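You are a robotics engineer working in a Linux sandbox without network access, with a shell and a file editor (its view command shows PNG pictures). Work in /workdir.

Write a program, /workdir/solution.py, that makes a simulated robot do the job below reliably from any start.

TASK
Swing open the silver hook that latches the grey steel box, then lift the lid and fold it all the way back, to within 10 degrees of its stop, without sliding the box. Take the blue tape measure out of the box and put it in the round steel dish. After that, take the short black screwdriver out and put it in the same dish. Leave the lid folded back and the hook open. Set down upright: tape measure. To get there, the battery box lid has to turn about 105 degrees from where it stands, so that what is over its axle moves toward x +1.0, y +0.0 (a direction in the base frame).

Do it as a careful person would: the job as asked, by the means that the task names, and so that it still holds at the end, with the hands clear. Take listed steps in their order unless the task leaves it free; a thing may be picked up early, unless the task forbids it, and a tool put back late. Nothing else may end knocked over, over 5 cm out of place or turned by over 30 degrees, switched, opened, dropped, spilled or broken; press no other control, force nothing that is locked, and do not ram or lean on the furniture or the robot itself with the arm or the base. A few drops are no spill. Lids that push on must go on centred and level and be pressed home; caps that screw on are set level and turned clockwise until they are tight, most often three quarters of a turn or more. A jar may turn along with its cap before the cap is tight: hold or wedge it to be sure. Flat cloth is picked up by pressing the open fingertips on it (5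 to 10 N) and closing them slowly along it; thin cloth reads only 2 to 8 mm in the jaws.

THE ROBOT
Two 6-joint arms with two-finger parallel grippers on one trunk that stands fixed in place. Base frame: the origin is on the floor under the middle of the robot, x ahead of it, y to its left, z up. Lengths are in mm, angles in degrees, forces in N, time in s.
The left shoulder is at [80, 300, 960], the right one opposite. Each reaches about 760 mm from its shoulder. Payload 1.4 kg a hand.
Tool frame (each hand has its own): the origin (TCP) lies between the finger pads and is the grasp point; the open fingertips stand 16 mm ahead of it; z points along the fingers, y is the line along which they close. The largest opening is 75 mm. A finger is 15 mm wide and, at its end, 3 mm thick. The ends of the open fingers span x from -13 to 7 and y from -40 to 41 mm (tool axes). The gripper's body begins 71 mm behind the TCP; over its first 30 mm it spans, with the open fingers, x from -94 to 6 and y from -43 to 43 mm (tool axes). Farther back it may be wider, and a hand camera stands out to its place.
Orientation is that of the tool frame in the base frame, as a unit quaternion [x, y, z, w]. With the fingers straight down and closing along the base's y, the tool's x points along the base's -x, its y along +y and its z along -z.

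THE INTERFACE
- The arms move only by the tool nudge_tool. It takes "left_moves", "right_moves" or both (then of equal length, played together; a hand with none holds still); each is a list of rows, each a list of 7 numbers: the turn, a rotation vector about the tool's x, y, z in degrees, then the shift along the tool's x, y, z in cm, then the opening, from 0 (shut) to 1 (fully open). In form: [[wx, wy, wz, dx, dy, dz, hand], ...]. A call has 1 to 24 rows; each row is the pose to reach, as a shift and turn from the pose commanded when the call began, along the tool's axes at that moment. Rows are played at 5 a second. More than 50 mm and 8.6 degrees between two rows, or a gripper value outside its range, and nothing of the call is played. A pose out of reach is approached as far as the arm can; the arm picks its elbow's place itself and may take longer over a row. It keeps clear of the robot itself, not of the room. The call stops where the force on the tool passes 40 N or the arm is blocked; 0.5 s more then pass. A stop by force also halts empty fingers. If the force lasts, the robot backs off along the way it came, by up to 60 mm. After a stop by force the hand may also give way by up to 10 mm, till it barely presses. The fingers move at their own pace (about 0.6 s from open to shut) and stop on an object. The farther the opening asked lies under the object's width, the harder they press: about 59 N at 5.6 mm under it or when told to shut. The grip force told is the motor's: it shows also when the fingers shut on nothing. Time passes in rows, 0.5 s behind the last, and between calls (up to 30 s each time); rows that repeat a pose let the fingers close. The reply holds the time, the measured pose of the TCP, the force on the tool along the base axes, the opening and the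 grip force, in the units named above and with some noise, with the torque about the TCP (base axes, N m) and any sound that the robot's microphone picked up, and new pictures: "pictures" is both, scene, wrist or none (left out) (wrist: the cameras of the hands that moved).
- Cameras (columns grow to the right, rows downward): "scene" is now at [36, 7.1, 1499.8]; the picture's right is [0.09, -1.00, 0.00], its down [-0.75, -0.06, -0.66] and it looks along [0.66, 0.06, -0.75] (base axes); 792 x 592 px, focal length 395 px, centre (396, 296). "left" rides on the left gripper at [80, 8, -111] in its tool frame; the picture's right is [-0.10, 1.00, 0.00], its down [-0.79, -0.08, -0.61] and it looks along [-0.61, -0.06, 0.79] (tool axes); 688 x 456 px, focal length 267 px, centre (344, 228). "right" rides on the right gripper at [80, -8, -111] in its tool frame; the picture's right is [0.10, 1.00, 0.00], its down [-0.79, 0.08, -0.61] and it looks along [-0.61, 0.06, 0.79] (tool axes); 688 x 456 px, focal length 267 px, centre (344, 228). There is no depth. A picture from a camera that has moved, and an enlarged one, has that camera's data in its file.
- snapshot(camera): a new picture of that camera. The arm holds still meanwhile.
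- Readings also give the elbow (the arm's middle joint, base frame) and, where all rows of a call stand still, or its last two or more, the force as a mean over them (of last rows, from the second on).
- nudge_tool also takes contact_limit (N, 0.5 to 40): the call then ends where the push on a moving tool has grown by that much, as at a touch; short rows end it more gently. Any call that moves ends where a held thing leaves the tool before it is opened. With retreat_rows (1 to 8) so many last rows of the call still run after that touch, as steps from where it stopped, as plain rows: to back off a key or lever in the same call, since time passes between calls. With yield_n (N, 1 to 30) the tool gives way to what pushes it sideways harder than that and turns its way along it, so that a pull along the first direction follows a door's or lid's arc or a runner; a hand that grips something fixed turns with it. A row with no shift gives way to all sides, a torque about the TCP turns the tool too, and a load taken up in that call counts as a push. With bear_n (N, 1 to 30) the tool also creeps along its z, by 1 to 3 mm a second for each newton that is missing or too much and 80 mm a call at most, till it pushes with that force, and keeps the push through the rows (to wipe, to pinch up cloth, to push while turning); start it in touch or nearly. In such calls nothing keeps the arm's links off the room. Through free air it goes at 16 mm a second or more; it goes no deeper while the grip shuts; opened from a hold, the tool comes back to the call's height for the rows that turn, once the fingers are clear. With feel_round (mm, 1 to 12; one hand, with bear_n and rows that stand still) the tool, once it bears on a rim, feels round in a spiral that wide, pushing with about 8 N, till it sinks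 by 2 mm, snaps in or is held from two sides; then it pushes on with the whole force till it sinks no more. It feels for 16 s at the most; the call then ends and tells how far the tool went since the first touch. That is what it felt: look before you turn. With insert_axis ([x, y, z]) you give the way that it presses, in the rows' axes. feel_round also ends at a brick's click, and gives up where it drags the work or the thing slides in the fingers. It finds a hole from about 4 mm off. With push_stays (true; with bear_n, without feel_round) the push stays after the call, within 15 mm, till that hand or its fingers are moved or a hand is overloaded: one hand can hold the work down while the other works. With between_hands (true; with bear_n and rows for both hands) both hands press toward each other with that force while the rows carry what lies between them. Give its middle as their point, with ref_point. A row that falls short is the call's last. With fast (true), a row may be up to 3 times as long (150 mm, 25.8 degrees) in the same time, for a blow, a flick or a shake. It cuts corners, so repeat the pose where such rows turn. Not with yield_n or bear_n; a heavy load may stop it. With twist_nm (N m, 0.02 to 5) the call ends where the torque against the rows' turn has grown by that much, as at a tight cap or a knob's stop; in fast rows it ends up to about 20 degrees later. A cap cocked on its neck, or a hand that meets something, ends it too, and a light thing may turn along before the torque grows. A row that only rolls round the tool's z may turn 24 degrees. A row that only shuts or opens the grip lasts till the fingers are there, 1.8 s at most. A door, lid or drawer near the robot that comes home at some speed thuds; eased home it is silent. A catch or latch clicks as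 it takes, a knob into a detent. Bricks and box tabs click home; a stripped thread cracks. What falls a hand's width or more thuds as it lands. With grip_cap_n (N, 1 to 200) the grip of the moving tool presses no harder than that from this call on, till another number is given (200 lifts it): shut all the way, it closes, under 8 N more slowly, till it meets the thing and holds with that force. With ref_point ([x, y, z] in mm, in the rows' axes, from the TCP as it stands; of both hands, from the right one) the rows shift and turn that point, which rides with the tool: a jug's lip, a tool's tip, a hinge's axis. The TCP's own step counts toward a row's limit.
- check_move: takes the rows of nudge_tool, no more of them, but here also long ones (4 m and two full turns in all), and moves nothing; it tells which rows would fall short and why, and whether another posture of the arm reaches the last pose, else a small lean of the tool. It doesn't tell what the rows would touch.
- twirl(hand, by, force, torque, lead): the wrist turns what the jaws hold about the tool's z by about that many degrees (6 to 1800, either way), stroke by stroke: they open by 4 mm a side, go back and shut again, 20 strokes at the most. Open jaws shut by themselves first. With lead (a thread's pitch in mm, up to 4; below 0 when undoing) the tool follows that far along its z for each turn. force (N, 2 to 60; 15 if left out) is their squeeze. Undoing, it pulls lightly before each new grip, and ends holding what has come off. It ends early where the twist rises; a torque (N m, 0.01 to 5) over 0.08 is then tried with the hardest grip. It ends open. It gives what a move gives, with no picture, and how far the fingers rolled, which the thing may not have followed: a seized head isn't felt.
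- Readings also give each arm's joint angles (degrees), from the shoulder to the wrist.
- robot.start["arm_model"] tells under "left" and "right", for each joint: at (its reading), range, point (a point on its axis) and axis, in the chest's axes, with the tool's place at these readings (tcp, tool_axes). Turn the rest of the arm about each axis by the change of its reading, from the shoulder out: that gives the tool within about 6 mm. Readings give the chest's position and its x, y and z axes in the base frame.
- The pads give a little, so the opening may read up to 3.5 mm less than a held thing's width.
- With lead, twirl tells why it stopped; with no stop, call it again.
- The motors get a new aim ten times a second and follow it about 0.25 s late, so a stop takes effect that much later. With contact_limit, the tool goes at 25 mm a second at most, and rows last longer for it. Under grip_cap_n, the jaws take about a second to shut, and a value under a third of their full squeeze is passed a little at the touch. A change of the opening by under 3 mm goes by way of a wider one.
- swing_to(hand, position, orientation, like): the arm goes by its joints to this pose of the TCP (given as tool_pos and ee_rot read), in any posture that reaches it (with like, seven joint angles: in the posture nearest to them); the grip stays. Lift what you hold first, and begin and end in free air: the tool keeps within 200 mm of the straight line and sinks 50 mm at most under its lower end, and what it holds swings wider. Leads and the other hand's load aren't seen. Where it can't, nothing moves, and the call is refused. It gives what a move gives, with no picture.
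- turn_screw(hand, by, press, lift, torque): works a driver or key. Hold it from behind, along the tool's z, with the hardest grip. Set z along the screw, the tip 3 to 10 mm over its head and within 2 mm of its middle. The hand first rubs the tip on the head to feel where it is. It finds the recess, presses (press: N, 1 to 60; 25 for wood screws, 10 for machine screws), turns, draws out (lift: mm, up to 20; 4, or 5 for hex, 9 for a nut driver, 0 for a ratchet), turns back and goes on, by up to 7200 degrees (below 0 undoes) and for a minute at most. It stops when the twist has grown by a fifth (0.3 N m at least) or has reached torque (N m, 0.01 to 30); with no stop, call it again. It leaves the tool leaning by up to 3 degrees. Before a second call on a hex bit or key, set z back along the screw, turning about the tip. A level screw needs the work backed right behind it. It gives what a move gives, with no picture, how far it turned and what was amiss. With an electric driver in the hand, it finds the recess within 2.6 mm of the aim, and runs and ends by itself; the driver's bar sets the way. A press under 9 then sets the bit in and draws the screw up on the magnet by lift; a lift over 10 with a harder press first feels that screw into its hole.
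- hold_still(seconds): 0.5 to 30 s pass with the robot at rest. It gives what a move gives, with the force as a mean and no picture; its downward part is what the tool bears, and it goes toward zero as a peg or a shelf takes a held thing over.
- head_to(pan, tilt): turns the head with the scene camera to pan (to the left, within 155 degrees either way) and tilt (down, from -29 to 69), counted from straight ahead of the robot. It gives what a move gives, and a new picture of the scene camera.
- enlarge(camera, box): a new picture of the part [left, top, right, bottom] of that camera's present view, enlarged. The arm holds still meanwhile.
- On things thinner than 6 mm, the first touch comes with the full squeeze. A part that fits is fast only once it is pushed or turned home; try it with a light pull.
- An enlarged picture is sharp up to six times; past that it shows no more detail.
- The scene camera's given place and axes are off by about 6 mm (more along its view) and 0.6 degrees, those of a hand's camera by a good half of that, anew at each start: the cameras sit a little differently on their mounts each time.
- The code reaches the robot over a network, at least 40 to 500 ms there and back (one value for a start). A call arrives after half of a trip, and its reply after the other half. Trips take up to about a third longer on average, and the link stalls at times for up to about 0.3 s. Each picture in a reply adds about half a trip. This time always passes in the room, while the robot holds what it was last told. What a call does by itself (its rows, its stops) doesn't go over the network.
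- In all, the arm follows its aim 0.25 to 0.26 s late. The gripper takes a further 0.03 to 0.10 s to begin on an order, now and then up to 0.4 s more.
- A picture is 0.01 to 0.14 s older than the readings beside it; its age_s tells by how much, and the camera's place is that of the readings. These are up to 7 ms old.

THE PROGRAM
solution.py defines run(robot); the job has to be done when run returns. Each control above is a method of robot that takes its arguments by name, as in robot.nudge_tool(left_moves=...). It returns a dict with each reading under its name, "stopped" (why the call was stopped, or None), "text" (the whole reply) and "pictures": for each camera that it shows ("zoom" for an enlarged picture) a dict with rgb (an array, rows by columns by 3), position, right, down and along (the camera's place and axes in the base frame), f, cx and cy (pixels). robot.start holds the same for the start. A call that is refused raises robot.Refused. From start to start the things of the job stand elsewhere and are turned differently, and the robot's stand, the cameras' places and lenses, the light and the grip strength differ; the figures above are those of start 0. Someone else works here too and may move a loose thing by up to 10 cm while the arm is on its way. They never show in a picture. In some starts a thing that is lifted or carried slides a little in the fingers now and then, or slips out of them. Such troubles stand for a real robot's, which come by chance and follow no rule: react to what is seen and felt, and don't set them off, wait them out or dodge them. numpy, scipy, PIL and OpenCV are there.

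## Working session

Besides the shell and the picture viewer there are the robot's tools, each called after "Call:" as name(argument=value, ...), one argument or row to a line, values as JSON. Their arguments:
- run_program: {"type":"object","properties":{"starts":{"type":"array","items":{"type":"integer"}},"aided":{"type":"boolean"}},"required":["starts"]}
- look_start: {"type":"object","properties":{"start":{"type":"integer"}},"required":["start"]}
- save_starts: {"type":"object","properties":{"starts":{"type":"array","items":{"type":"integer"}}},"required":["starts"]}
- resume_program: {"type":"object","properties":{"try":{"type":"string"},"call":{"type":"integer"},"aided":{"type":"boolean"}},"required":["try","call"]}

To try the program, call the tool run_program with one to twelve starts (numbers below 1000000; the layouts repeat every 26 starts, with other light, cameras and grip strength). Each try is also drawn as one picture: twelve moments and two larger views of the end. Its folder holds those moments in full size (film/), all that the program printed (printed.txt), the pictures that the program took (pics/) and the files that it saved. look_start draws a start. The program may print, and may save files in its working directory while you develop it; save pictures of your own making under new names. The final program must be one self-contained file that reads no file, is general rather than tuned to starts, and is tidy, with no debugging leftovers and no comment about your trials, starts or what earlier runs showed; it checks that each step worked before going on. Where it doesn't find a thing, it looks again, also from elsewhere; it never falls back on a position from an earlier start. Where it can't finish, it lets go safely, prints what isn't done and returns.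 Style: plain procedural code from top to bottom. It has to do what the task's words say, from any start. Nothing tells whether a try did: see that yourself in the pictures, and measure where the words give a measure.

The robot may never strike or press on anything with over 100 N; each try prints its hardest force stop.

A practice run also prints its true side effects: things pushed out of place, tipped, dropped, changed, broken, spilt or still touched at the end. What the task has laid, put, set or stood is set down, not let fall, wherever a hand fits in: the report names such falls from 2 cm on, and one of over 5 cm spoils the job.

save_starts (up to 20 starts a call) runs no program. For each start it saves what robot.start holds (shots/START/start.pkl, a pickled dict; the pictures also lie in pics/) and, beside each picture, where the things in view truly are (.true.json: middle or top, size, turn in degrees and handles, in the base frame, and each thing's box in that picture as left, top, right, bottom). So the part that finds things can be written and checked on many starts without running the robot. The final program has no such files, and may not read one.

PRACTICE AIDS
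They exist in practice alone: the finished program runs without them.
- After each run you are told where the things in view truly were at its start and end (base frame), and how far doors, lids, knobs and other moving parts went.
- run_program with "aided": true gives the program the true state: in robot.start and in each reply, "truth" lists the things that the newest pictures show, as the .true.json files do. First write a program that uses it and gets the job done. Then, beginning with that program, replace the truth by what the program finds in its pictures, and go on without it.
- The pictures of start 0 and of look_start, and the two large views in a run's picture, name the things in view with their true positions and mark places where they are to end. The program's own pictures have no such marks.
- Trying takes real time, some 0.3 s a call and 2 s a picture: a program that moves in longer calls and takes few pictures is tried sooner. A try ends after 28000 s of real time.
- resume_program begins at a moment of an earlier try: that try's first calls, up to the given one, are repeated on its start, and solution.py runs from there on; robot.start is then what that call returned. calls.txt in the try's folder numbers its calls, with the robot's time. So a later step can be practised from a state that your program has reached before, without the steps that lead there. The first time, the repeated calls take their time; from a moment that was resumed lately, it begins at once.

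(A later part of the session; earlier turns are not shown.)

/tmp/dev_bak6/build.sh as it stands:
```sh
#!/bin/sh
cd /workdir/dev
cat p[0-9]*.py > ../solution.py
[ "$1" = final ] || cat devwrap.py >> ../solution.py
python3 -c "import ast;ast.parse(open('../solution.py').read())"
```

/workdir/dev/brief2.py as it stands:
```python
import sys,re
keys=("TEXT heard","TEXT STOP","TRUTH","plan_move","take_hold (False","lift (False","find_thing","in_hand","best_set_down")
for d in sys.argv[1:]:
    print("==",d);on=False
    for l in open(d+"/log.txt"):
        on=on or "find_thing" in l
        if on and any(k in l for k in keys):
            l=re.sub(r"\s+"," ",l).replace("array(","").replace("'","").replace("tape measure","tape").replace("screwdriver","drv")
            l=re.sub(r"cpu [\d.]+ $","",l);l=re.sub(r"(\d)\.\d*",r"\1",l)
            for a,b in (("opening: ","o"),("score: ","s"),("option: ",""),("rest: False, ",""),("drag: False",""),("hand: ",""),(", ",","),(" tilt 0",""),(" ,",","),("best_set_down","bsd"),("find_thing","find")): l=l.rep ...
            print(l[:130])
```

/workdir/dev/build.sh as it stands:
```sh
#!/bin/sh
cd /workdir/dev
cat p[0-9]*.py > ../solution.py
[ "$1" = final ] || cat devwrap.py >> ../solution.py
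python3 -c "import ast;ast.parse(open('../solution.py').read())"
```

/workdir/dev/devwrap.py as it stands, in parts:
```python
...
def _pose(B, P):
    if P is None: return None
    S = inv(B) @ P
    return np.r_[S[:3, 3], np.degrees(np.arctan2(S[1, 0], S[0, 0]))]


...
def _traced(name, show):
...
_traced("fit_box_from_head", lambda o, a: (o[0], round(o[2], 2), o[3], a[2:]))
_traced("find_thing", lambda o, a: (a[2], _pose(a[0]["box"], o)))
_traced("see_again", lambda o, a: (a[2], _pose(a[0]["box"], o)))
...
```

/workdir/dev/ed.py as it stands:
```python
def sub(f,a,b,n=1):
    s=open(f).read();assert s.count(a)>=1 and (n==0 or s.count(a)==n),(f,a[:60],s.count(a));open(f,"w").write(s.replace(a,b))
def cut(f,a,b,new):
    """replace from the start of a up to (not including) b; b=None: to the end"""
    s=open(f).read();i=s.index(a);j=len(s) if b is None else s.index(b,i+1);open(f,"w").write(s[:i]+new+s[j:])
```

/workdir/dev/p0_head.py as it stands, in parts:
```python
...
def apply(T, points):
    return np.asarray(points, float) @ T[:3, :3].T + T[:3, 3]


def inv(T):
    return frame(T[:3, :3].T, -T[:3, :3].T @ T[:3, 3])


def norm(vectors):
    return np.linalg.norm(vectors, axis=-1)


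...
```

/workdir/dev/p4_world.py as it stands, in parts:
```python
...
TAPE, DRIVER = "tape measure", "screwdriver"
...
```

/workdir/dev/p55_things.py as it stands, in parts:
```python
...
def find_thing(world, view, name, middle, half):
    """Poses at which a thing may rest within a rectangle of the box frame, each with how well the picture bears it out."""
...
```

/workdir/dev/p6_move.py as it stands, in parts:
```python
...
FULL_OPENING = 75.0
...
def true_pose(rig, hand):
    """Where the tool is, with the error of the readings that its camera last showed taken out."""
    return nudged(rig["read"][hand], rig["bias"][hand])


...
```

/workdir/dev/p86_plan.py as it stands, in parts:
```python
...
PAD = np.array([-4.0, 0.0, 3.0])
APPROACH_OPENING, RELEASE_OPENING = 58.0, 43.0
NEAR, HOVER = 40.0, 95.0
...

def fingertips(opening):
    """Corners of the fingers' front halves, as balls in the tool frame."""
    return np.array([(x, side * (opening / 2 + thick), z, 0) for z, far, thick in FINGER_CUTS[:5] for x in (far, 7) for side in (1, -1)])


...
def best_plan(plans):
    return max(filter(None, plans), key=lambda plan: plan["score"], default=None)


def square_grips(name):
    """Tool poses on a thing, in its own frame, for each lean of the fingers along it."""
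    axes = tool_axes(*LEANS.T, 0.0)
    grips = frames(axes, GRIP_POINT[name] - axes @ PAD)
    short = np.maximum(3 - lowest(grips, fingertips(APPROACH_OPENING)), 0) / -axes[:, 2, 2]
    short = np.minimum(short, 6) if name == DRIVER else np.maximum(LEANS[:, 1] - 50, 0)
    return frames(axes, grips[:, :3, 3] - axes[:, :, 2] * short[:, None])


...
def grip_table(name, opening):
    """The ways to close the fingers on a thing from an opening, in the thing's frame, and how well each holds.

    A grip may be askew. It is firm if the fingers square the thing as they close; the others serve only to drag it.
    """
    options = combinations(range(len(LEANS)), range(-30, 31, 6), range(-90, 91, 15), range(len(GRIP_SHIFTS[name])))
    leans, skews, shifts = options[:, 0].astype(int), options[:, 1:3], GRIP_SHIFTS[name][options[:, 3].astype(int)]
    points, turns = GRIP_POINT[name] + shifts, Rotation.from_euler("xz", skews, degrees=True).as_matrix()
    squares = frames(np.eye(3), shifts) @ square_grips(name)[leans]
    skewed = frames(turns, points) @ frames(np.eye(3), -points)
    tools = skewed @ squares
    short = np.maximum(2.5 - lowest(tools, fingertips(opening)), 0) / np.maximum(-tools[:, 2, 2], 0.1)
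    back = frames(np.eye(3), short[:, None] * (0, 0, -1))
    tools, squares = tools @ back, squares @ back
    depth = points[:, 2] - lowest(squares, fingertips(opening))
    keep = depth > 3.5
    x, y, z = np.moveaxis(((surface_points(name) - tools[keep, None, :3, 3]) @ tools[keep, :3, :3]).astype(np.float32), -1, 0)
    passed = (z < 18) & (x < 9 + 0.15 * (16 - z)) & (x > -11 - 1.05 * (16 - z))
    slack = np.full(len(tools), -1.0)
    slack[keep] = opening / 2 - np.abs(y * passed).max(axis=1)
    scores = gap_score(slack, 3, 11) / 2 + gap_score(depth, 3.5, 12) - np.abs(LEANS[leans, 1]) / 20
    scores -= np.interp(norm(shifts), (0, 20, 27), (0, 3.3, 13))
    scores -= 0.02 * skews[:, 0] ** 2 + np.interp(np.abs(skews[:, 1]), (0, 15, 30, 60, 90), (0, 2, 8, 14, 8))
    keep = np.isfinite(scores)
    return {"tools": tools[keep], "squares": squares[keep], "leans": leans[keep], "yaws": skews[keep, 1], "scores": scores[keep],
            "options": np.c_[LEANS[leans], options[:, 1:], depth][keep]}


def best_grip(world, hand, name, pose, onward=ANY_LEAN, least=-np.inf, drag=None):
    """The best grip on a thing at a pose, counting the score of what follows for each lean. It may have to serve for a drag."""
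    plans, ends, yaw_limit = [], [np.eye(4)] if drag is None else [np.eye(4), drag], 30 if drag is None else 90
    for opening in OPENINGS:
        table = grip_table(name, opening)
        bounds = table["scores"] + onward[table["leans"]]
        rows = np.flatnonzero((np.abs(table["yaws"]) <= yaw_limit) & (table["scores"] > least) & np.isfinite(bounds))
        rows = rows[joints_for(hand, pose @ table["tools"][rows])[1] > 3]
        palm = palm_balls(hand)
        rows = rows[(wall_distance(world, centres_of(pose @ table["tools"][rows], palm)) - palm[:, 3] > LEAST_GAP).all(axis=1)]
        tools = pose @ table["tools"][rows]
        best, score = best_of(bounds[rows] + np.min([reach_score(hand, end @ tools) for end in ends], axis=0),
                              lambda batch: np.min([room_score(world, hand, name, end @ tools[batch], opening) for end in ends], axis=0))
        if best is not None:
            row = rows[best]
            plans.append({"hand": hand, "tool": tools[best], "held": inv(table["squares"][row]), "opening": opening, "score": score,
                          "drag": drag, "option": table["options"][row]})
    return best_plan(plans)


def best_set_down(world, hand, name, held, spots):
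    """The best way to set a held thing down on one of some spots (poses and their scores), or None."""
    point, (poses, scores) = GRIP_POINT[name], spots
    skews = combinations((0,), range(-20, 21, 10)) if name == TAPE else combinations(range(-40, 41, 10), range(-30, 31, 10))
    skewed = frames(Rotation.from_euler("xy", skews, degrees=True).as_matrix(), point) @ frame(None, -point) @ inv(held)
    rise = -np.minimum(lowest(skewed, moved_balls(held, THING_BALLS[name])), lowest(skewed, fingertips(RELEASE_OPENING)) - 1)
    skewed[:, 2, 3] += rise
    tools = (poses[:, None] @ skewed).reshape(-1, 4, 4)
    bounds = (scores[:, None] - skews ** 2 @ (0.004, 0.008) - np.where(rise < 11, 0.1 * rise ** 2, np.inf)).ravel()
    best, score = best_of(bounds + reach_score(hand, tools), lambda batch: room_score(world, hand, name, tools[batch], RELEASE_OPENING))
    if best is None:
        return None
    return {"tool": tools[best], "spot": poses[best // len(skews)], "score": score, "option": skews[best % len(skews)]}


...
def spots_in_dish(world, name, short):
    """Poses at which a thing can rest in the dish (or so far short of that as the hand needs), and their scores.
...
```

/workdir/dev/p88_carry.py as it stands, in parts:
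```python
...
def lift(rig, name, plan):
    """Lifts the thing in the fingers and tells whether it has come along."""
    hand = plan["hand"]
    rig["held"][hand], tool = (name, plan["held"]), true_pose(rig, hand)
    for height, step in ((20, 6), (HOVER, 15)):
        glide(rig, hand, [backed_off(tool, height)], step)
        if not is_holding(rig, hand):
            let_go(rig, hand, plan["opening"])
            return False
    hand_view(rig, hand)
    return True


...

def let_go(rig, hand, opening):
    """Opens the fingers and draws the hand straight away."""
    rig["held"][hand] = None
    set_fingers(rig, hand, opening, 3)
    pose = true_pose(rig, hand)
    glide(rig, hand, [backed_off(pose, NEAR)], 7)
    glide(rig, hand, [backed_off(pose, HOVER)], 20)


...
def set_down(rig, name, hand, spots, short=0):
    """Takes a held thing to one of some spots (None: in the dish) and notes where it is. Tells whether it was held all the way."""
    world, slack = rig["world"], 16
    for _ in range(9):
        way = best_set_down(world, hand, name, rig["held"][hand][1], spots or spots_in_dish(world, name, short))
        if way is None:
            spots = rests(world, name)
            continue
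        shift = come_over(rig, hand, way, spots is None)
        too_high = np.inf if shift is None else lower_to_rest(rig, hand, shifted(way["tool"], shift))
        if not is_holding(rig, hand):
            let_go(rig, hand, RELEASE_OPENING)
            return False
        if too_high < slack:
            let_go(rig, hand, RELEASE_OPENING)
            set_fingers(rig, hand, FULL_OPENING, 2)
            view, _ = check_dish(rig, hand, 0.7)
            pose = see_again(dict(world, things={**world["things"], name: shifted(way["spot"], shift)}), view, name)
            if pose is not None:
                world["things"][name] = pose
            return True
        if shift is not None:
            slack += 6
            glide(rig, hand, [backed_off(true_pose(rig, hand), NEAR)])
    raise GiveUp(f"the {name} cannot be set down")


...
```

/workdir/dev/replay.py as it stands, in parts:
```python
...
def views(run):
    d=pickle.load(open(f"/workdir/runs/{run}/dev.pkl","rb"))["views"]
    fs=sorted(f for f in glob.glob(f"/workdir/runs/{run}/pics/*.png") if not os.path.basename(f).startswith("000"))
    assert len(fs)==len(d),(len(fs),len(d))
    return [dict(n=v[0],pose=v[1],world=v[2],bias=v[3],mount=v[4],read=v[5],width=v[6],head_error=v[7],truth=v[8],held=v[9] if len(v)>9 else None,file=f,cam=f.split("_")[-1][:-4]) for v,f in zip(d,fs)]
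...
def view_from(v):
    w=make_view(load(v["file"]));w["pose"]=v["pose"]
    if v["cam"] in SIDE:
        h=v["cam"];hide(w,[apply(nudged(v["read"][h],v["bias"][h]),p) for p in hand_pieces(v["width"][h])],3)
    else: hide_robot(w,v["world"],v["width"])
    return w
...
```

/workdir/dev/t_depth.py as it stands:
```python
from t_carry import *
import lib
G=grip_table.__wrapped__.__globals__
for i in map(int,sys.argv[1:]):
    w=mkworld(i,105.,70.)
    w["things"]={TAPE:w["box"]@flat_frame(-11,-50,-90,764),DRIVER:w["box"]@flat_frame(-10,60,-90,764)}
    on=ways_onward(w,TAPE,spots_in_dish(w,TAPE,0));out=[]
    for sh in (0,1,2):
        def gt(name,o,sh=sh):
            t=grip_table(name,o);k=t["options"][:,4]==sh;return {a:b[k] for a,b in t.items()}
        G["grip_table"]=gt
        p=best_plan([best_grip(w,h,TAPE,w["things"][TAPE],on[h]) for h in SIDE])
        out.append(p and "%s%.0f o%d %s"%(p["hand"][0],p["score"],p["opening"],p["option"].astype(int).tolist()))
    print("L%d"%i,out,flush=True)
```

```bash
cd /workdir/dev; python - <<'EOF'
from ed import *
sub("p86_plan.py","np.interp(norm(shifts), (0, 20, 27), (0, 3.3, 13))","np.interp(norm(shifts), (0, 12, 20, 27), (0, 2.8, 7, 14))")
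sub("devwrap.py",'''lambda o, a: (a[2], _pose(a[0]["box"], o)))''','''lambda o, a: (a[2], best_plan(o) and (_pose(a[0]["box"], best_plan(o)["pose"]), "sc%d" % (100 * best_plan(o)["score"]))))''',0)
EOF
grep -n 'best_plan(o)' devwrap.py | cut -c1-60; grep -n see_again devwrap.py | cut -c1-150;  ./build.sh; cat > t_find2.py <<'EOF'
from replay import *
import sys
for run in sys.argv[1:]:
    V=views(run);out=[]
    v=[v for v in V if v["cam"]=="zoom" and v["world"]["lid"]>100 and not v["world"]["things"]]
    first=[l for l in open(f"/workdir/runs/{run}/log.txt") if "find_thing" in l][0];n=int(first[1:].split()[0])
    v=[x for x in V if x["n"]==n][0];w=dict(v["world"],things={});view=view_from(v)
    for name in (TAPE,DRIVER):
        b=best_plan(find_thing(w,view,name,(0,0),(95,190)))
        out.append(b and "%s %.2f"%(apply(inv(w["box"]),b["pose"][:3,3])[:2].round(),b["score"]))
        if b: w["things"][name]=b["pose"]
    print(run[4:],out,flush=True)
EOF
cd ../runs; A=$(ls -d 016* 017*); B=$(ls -d 018*); cd ../dev; (python t_find2.py $A > o1.txt 2>&1 & python t_find2.py $B > o2.txt 2>&1; wait); cat o1.txt o2.txt
```

```text
103:_traced("find_thing", lambda o, a: (a[2], best_plan(o) a
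104:_traced("see_again", lambda o, a: (a[2], best_plan(o) an
104:_traced("see_again", lambda o, a: (a[2], best_plan(o) and (_pose(a[0]["box"], best_plan(o)["pose"]), "sc%d" % (100 * best_plan(o)["score"]))))
start46 ['[-10. -51.] 1.19', '[-10.  59.] 1.35']
start47 ['[-10. -50.] 1.11', '[-11.  60.] 1.15']
start52 ['[-10. -50.] 1.34', '[-11.  58.] 1.27']
start56 ['[-11. -51.] 1.27', '[-11.  58.] 1.29']
start57 ['[ -9. -51.] 1.31', '[-10.  60.] 1.26']
start60 ['[-11. -50.] 1.27', '[-10.  59.] 1.37']
start59 ['[-11. -50.] 1.28', '[-11.  58.] 1.25']
start63 ['[-11. -50.] 1.34', '[-11.  58.] 1.29']
start67 ['[-10. -50.] 1.33', '[-11.  58.] 1.25']
start68 ['[-11. -50.] 1.27', '[-10.  59.] 1.29']
start74 ['[-10. -50.] 1.32', '[-11.  58.] 1.25']
start76 ['[-10. -50.] 1.29', '[-9. 61.] 1.29']
start101 ['[-11. -50.] 1.27', '[-10.  59.] 1.28']
start103 ['[-10. -51.] 1.21', '[-10.  60.] 1.33']
start76 ['[-10. -50.] 1.29', '[-9. 61.] 1.30']
start79 ['[-10. -50.] 1.29', '[-10.  59.] 1.20']
start80 ['[-10. -50.] 1.33', '[-10.  58.] 1.22']
start87 ['[-10. -50.] 1.31', '[-10.  59.] 1.22']
start88 ['[-11. -50.] 1.27', '[-11.  58.] 1.29']
start90 ['[-11. -50.] 1.27', '[-11.  58.] 1.20']
start92 ['[-11. -50.] 1.24', '[-11.  59.] 1.21']
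start96 ['[-10. -49.] 1.34', '[-10.  59.] 1.17']
start97 ['[-10. -51.] 1.29', '[-10.  59.] 1.23']
start99 ['[-12. -50.] 1.19', '[-10.  59.] 1.13']
```

```bash
cd /workdir/dev; python - <<'EOF'
s=open("devwrap.py").read().split("\n")
s[103]='''_traced("see_again", lambda o, a: (a[2], _pose(a[0]["box"], o)))'''
open("devwrap.py","w").write("\n".join(s))
EOF
./build.sh; cd ../runs; grep "SLID" 01[3-8]*/log.txt | sed 's/\/log.txt//; s/  */ /g' | cut -c1-110; python ../dev/brief2.py 018_start99 | grep -v TRUTH
```

```text
016_start47:[94 244s] in_hand SLID tape measure [ 4.9 -0. 1.7] [-0.4 4.8 0. ]
016_start47:[138 340s] in_hand SLID tape measure [ 6.2 -0. -0.3] [ 0.3 -1.2 -0.7]
016_start47:[143 353s] in_hand SLID tape measure [4.3 0.2 3.1] [0.4 6.9 0.7]
016_start47:[145 357s] in_hand SLID tape measure [ 5. -0.2 -0.1] [-0.3 4.3 -0.8]
016_start57:[83 217s] in_hand SLID tape measure [-0.9 0. -7.1] [0.8 0.4 0.3]
018_start76:[81 198s] in_hand SLID tape measure [ 4. -0. 5.1] [ 0.3 -0.7 0.1]
018_start79:[83 204s] in_hand SLID tape measure [3.8 0. 8.3] [ 0.6 -2.9 0.2]
018_start92:[80 190s] in_hand SLID tape measure [4.8 0.1 2.4] [ 0.9 4.4 -0.1]
018_start99:[253 617s] in_hand SLID screwdriver [3. 0.1 4.2] [ 0.1 20.1 -0.1]
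== 018_start99
[76 170s] find (tape,[ -9,-51,764,88])) 
[76 170s] find (drv,[-10,58,764,-91])) 
[76 170s] plan_move {left,o75,s-43,[180,50,0,-15,0,16],rest: True,} 
[89 210s] bsd {s-38,[0,0],} [-110 -270 760 135] 
[109 236s] plan_move {right,o58,s-12,[180,57,-6,0,1,12],} 
[117 263s] take_hold (False,tape) 
[117 263s] plan_move {right,o75,s-14,[180,57,-6,15,1,12],} 
[130 285s] bsd {s-7,[0,0],} [ -33 -338 774 165] 
[149 315s] plan_move {left,o75,s-70,[180,0,0,-30,1,12],rest: True,} 
[166 359s] bsd {s-52,[-30,-20],} [-110 -270 760 -0] 
[193 414s] find (drv,None) 
[195 418s] find (drv,None) 
[197 421s] find (drv,None) 
[199 429s] find (drv,None) 
[204 447s] find (drv,None) 
[207 456s] find (drv,None) 
[214 487s] find (drv,None) 
[222 523s] find (drv,None) 
[225 532s] find (drv,None) 
[232 562s] find (drv,[ -77,-211,760,7])) 
[232 562s] plan_move {right,o75,s-70,[0,50,-6,15,0,9],rest: True,} 
[247 599s] bsd {s-56,[-20,0],} [-110 -270 760 -0] 
[253 617s] in_hand SLID drv [3 0 4] [ 0 20 -0] 
[253 617s] bsd {s-73,[-40,10],} [-110 -270 760 -0] 
[271 645s] plan_move {right,o58,s-29,[0,30,0,0,0,13],} 
[278 665s] take_hold (False,drv) 
[278 665s] plan_move {right,o58,s-30,[0,30,-6,0,0,10],} 
[294 690s] bsd None None 
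[294 690s] bsd {s-0,[0,0],} [-110 -270 760 -15] 
[313 714s] plan_move {right,o58,s-31,[0,30,0,0,0,13],} 
[327 732s] bsd {s-29,[-20,-20],} [ -37 -391 774 5] 
```

```bash
cd /workdir/runs; awk -F'[][ ]' '$2>=164 && $2<=188' 018_start99/log.txt | grep -v " fit \|hand_view\|free_path" | sed 's/  */ /g' | cut -c1-150; grep TRUTH 018_start99/log.txt | tail -14 | sed 's/  */ /g' | cut -c1-150
```

```text
[164 357s] glide<lift l at [-14.3 74.3 795.8] lag [-2.2 4.4 -8.1] F [ 2.8 -4.9 -3.5] w 46.3 
[165 359s] glide<lift l at [-15.5 73.4 869.5] lag [-3.3 3.3 -9.5] F [ 0.5 -0.2 -2.9] w 46.3 
[166 359s] TRUTH {'stub': '[-12, 59, 850, -93] tilt 1'}
[166 359s] fit_thing ('scre', array([ -21.4, 63.5, 850.2, -121. ]), 0.34) cpu 0.1
[166 359s] fit_thing ('scre', array([ -19.4, 66.5, 843.7, -120.7]), 0.36) cpu 0.1
[166 359s] fit_thing ('scre', array([ -17.9, 70.4, 833.8, -121.9]), 0.34) cpu 0.1
[166 359s] fit_thing ('scre', array([ -22.4, 63.4, 816.4, -121.5]), 0.22) cpu 0.1
[166 359s] fit_thing ('scre', array([ -23.1, 62.6, 803.9, -121.6]), 0.19) cpu 0.1
[166 359s] fit_thing ('scre', array([ -22.7, 59.2, 870.6, -118.2]), 0.53) cpu 0.1
[166 359s] fit_thing ('scre', array([ -16.1, 72.8, 836.7, -121.8]), 0.36) cpu 0.1
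[166 359s] fit_thing ('scre', array([ -19.9, 62.1, 864. , -116.9]), 0.65) cpu 0.1
[166 359s] fit_thing ('scre', array([ -15.4, 73.8, 834.4, -121.7]), 0.39) cpu 0.1
[166 359s] lift (True, 'screwdriver') cpu 1.2
[166 359s] best_set_down {'score': -52.7, 'option': [-30.0, -20.0], 'rest': False, 'drag': False} [-110. -270. 760. -0.]
[167 364s] travel<come_over l at [-49.6 25.9 956.5] lag [-1.3 3.2 -0.3] F [-0.5 1.8 -2.8] w 46.3 
[168 368s] travel<come_over l at [-63.4 -86.8 974.2] lag [-2.6 3.8 -2.2] F [ 0.8 -0.9 -0.1] w 46.2 
[169 372s] travel<come_over l at [-128.7 -198.3 928. ] lag [-1.6 1.2 1.5] F [0.1 0.7 0.4] w 46.2 
[170 372s] TRUTH {'stub': '[-117, -186, 893, 25] tilt 37'}
[170 372s] fit_thing ('scre', array([-113. , -210.2, 915.5, 0.4]), 0.38) cpu 0.2
[170 372s] fit_thing ('scre', array([-115.7, -213.9, 907.8, -1.9]), 0.39) cpu 0.2
[170 372s] fit_thing ('scre', array([-118. , -215.6, 899.6, 1.6]), 0.24) cpu 0.2
[170 372s] fit_thing ('scre', array([-127.6, -221.1, 890.1, -0.7]), 0.31) cpu 0.1
[170 372s] fit_thing ('scre', array([-120. , -229.7, 875.6, 1.3]), 0.28) cpu 0.1
[170 372s] fit_thing ('scre', array([-115.2, -196.9, 933.3, 29.8]), 0.63) cpu 0.1
[170 372s] fit_thing ('scre', array([-119.1, -215.4, 903.8, -14. ]), 0.44) cpu 0.1
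[170 372s] fit_thing ('scre', array([-118.2, -200.5, 923.8, 27.6]), 0.68) cpu 0.1
[170 372s] fit_thing ('scre', array([-120.1, -217.3, 899.3, -11.8]), 0.36) cpu 0.2
[170 372s] locate_dish (True, array([ -32.9, -372.9, 0. ])) cpu 0.2
[170 372s] fit_thing ('tape', array([ -22.4, -340.3, 774. , 169.5]), 0.66) cpu 0.1
[170 372s] fit_thing ('tape', array([ -22.3, -340.7, 774. , 171.9]), 0.7) cpu 0.1
[170 372s] see_again ('tape measure', array([ -22.3, -340.7, 774. , 171.9])) cpu 0.3
[171 378s] travel<come_over l at [-128.2 -251.4 827.9] lag [-4.4 1.7 -2.9] F [-0.1 -2.3 -0.8] w 46.2 
[172 378s] TRUTH {'stub': '[-120, -245, 790, 23] tilt 37'}
[172 378s] fit_thing ('scre', array([-112.5, -261.3, 814.9, 1.7]), 0.45) cpu 0.2
[172 378s] fit_thing ('scre', array([-115.4, -266.5, 807. , -2. ]), 0.47) cpu 0.2
[172 378s] fit_thing ('scre', array([-123. , -268.9, 797.3, 1.7]), 0.43) cpu 0.2
[172 378s] fit_thing ('scre', array([-126.6, -273.8, 789.1, -1.5]), 0.48) cpu 0.2
[172 378s] fit_thing ('scre', array([-119.9, -282.4, 775. , -0.1]), 0.41) cpu 0.2
[172 378s] fit_thing ('scre', array([-114.8, -250.2, 833.3, 28.4]), 0.57) cpu 0.1
[172 378s] fit_thing ('scre', array([-118.8, -268.2, 803.3, -15.1]), 0.42) cpu 0.2
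[172 378s] fit_thing ('scre', array([-118.1, -258. , 820.4, 18. ]), 0.5) cpu 0.1
[172 378s] fit_thing ('scre', array([-119.6, -270. , 798.7, -12.7]), 0.39) cpu 0.2
[172 378s] locate_dish (True, array([ -30.7, -378.4, 0. ])) cpu 0.1
[172 378s] fit_thing ('tape', array([ -21.2, -344.2, 773.7, 171.5]), 0.83) cpu 0.1
[172 378s] fit_thing ('tape', array([ -21.1, -345.1, 774. , 170.8]), 0.83) cpu 0.1
[172 378s] see_again ('tape measure', array([ -21.2, -344.2, 774. , 171.5])) cpu 0.3
[173 381s] glide<lower_to_rest l at [-127.7 -256.4 813.6] lag [-4.4 4.6 -3.3] F [0.2 4.6 1.2] w 46.2 
[174 382s] lower_to_rest<call l at [-126.3 -262.6 808.6] lag [-3.1 2.5 -3.3] F [-0.4 9. -0.3] w 46.2 
[175 383s] lower_to_rest<call l at [-125.7 -267.2 804.9] lag [-3.7 1. -2. ] F [-1.1 10.5 0.8] w 46.2 
[176 384s] lower_to_rest<call l at [-125.5 -266.7 800.6] lag [-4.5 2.4 -1.3] F [-0.5 12.6 3.3] w 46.2 
[177 384s] lower_to_rest<call l at [-124.5 -268. 795.5] lag [-4.5 2.2 -1.4] F [-0.8 11.7 1. ] w 46.2 
[178 385s] lower_to_rest<call l at [-124.1 -269.7 795.4] lag [-4.6 1. 3.5] F [-1.7 14.6 3.9] w 46.2 
[179 386s] lower_to_rest<call l at [-123.2 -271.4 795.5] lag [-3.9 -1.2 8.6] F [-1.2 9.2 4. ] w 46.2 
[180 387s] lower_to_rest<call l at [-123. -271.7 796.1] lag [-3.7 -1.4 5.2] F [-1.8 5.9 0.6] w 46.2 
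[180 387s] lower_to_rest (6.9, 'planned', array([-123.6, -268.9, 788.6, -0. ])) cpu 0.1
[181 389s] set_fingers<let_go l at [-124.2 -272. 796.4] lag [-5. -1.7 5.5] F [ 0. -1. 0.2] w 46.5 
[182 391s] glide<let_go l at [-126. -249.1 815.7] lag [ -0.8 2.6 -15.2] F [ 0.4 -8.6 -2.6] w 46.5 
[183 392s] glide<let_go l at [-128.1 -223.3 866.4] lag [ -1.5 0.6 -11.9] F [ 0.2 -11.6 -3.4] w 46.5 
[184 393s] set_fingers<set_down l at [-127.5 -222.7 867.3] lag [ -0.9 1.2 -11. ] F [-0.5 -7.4 -1.1] w 74.3 
[185 393s] TRUTH {'stub': '[-78, -212, 760, 7] tilt 0'}
[185 393s] locate_dish (True, array([ -31.5, -376.8, 0. ])) cpu 0.2
[185 393s] fit_thing ('tape', array([ -21.1, -343.6, 774.3, 172. ]), 0.87) cpu 0.1
[185 393s] fit_thing ('tape', array([ -21. , -343.9, 774.2, 172.2]), 0.85) cpu 0.1
[185 393s] see_again ('tape measure', array([ -21.1, -343.6, 774. , 172. ])) cpu 0.2
[185 393s] fit_thing ('scre', array([-108.7, -269.5, 759.8, -0.3]), 0.24) cpu 0.1
[185 393s] fit_thing ('scre', array([-105.9, -268.4, 759.9, -1.6]), 0.27) cpu 0.1
[185 393s] see_again ('screwdriver', None) cpu 0.2
[186 400s] travel<park l at [ 61.5 -128.1 1207.3] lag [ 0.4 -4.2 -3.2] F [ 0.2 -2.1 1.2] w 74.3 
[187 404s] travel<park l at [ 256.6 537.8 1121.5] lag [ 0. -0.5 2.7] F [5.4 1.7 4.2] w 74.3 
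[188 409s] travel<park l at [-301.7 832.7 1062.3] lag [-2.3 -0.1 -2.4] F [ 1.8 -7.8 -4.2] w 74.3 
[247 599s] TRUTH {'stub': '[-101, -209, 841, 9] tilt 1'}
[250 607s] TRUTH {'stub': '[-156, -229, 839, -28] tilt 36'}
[253 617s] TRUTH {'stub': '[-114, -264, 811, -11] tilt 14'}
[255 621s] TRUTH {'stub': '[-177, -202, 826, -22] tilt 41'}
[257 628s] TRUTH {'stub': '[-128, -247, 804, 4] tilt 34'}
[271 645s] TRUTH {'stub': '[-95, -284, 754, 3] tilt 22'}
[294 690s] TRUTH {'stub': '[-113, -276, 834, 3] tilt 22'}
[296 695s] TRUTH {'stub': '[-121, -266, 831, -18] tilt 29'}
[298 699s] TRUTH {'stub': '[-113, -269, 805, -18] tilt 29'}
[313 714s] TRUTH {'stub': '[-107, -271, 754, -13] tilt 22'}
[327 732s] TRUTH {'stub': '[-123, -265, 829, -10] tilt 22'}
[329 739s] TRUTH {'stub': '[-66, -354, 865, 6] tilt 14'}
[331 744s] TRUTH {'stub': '[-48, -378, 823, 8] tilt 20'}
[345 761s] TRUTH {'stub': '[-23, -397, 768, 14] tilt 22', 'stee': '[-32, -374, 760, 4] tilt 0'}
```

```bash
cd /workdir/runs; grep -h "set_fingers<take_hold" 01[6-8]*/log.txt | awk '{w=$NF; if (w<45.9 || (w>46.1&&w<57) ) printf "%s ", w}'; echo; cd ../dev; python - <<'EOF'
from ed import *
f="p86_plan.py"
sub(f,"np.interp(np.abs(skews[:, 1]), (0, 15, 30, 60, 90), (0, 2, 8, 14, 8))","np.interp(np.abs(skews[:, 1]), (0, 15, 30, 60, 90), (0, 2, 25, 16, 8))")
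sub(f,"A grip may be askew. It is firm if the fingers square the thing as they close; the others serve only to drag it.","A grip may be askew. Where it is only a little so, the fingers square the thing as they close; far askew, it serves only to drag it.")
sub(f,"APPROACH_OPENING, RELEASE_OPENING = 58.0, 43.0","SQUARE_WIDTH, RELEASE_GAP = 32.0, 11.0")
sub(f,"fingertips(APPROACH_OPENING)","fingertips(FULL_OPENING)")
sub(f,"def best_set_down(world, hand, name, held, spots):","def best_set_down(world, hand, name, held, spots, opening=SQUARE_WIDTH + RELEASE_GAP):")
sub(f,"fingertips(RELEASE_OPENING)","fingertips(opening)")
sub(f,"tools[batch], RELEASE_OPENING))","tools[batch], opening))")
f="p88_carry.py"
sub(f,'''    rig["held"][hand], tool = (name, plan["held"]), true_pose(rig, hand)
''','''    squared = rig["width"][hand] < SQUARE_WIDTH + 6
    rig["held"][hand], tool = (name, plan["held"] if squared else plan["askew"]), true_pose(rig, hand)
''')
sub("p86_plan.py",'''"held": inv(table["squares"][row]), "opening": opening, "score": score,
                          "drag": drag, "option"''','''"opening": opening, "score": score, "drag": drag,
                          "held": inv(table["squares"][row]), "askew": inv(table["tools"][row]), "option"''')
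sub(f,'''        way = best_set_down(world, hand, name, rig["held"][hand][1], spots or spots_in_dish(world, name, short))
''','''        opening = min(max(rig["width"][hand], SQUARE_WIDTH) + RELEASE_GAP, FULL_OPENING)
        way = best_set_down(world, hand, name, rig["held"][hand][1], spots or spots_in_dish(world, name, short), opening)
''')
sub(f,"let_go(rig, hand, RELEASE_OPENING)","let_go(rig, hand, opening)",2)
EOF
./build.sh; grep -n "RELEASE_OPENING\|APPROACH_OP" *.py | cut -c1-80; (python t_depth.py 3 4 24 > o1.txt & python t_depth.py 8 14 10 > o2.txt; wait); cat o1.txt o2.txt
```

```text
31.9 34.9 32.1 32.0 31.7 31.7 32.0 31.5 31.9 31.8 31.9 32.1 36.8 31.6 35.2 31.6 34.8 31.9 32.6 31.9 33.4 32.1 34.8 32.2 35.0 32.4 35.3 31.7 34.9 45.8 35.8 31.5 32.0 35.4 31.8 34.8 31.8 34.4 32.3 0.1 34.3 32.0 35.3 32.2 35.4 32.2 35.2 31.7 35.1 32.1 38.8 32.2 35.8 34.9 31.9 35.5 31.7 31.9 46.3 36.1 35.7 35.4 
L3 ['r-29 o58 [0, -20, 12, 0, 0, 13]', 'r-30 o58 [0, -20, 12, 0, 1, 13]', 'r-32 o58 [180, 20, 18, 0, 2, 15]']
L4 ['r-25 o58 [180, 20, 12, -15, 0, 15]', 'r-19 o75 [180, 20, 12, -15, 1, 15]', 'r-17 o75 [180, 20, 6, -15, 2, 15]']
L24 ['r-26 o58 [180, 20, 12, -15, 0, 15]', 'r-20 o75 [180, 20, 12, -15, 1, 15]', 'r-19 o75 [180, 20, 6, -15, 2, 15]']
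L8 ['r-14 o58 [0, 40, 12, 0, 0, 17]', 'r-14 o58 [0, 50, 6, 15, 1, 16]', 'r-18 o58 [0, 50, 6, 15, 2, 16]']
L14 ['r-14 o58 [0, 40, 12, 0, 0, 17]', 'r-14 o58 [0, 50, 6, 15, 1, 16]', 'r-17 o58 [0, 50, 6, 15, 2, 16]']
L10 ['r-25 o58 [180, 20, 12, -15, 0, 15]', 'r-19 o75 [180, 20, 12, -15, 1, 15]', 'r-17 o75 [180, 20, 6, -15, 2, 15]']
```

```bash
cd /workdir/dev; python - <<'EOF'
from ed import *
f="p86_plan.py"
sub(f,"SQUARE_WIDTH, RELEASE_GAP = 32.0, 11.0","SQUARED_WIDTH, RELEASE_OPENING = 38.0, 43.0")
sub(f,"opening=SQUARE_WIDTH + RELEASE_GAP","opening=RELEASE_OPENING")
sub(f,"(0, 2.8, 7, 14)","(0, 2.8, 9.5, 16)")
f="p88_carry.py"
sub(f,"SQUARE_WIDTH + 6","SQUARED_WIDTH")
sub(f,'''opening = min(max(rig["width"][hand], SQUARE_WIDTH) + RELEASE_GAP, FULL_OPENING)''','''opening = RELEASE_OPENING if rig["width"][hand] < SQUARED_WIDTH else min(rig["width"][hand] + 13, FULL_OPENING)''')
EOF
./build.sh; python t_carry.py 4 8 | cut -c1-200
```

```text
L4 tape r -19 o75[180,20,12,-15,1,15]->(17,-315,-165) -0 3s | short 0
L4 scre r -17 o58[180,50,6,0,0,10]->(15,-368,154) -10 13s | short 0
L8 tape r -14 o58[0,50,6,15,1,16]->(-83,-392,-14) -2 1s | short 0
L8 scre r -21 o58[180,40,6,-15,0,10]->(-85,-343,-165) -9 5s | short 0
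```

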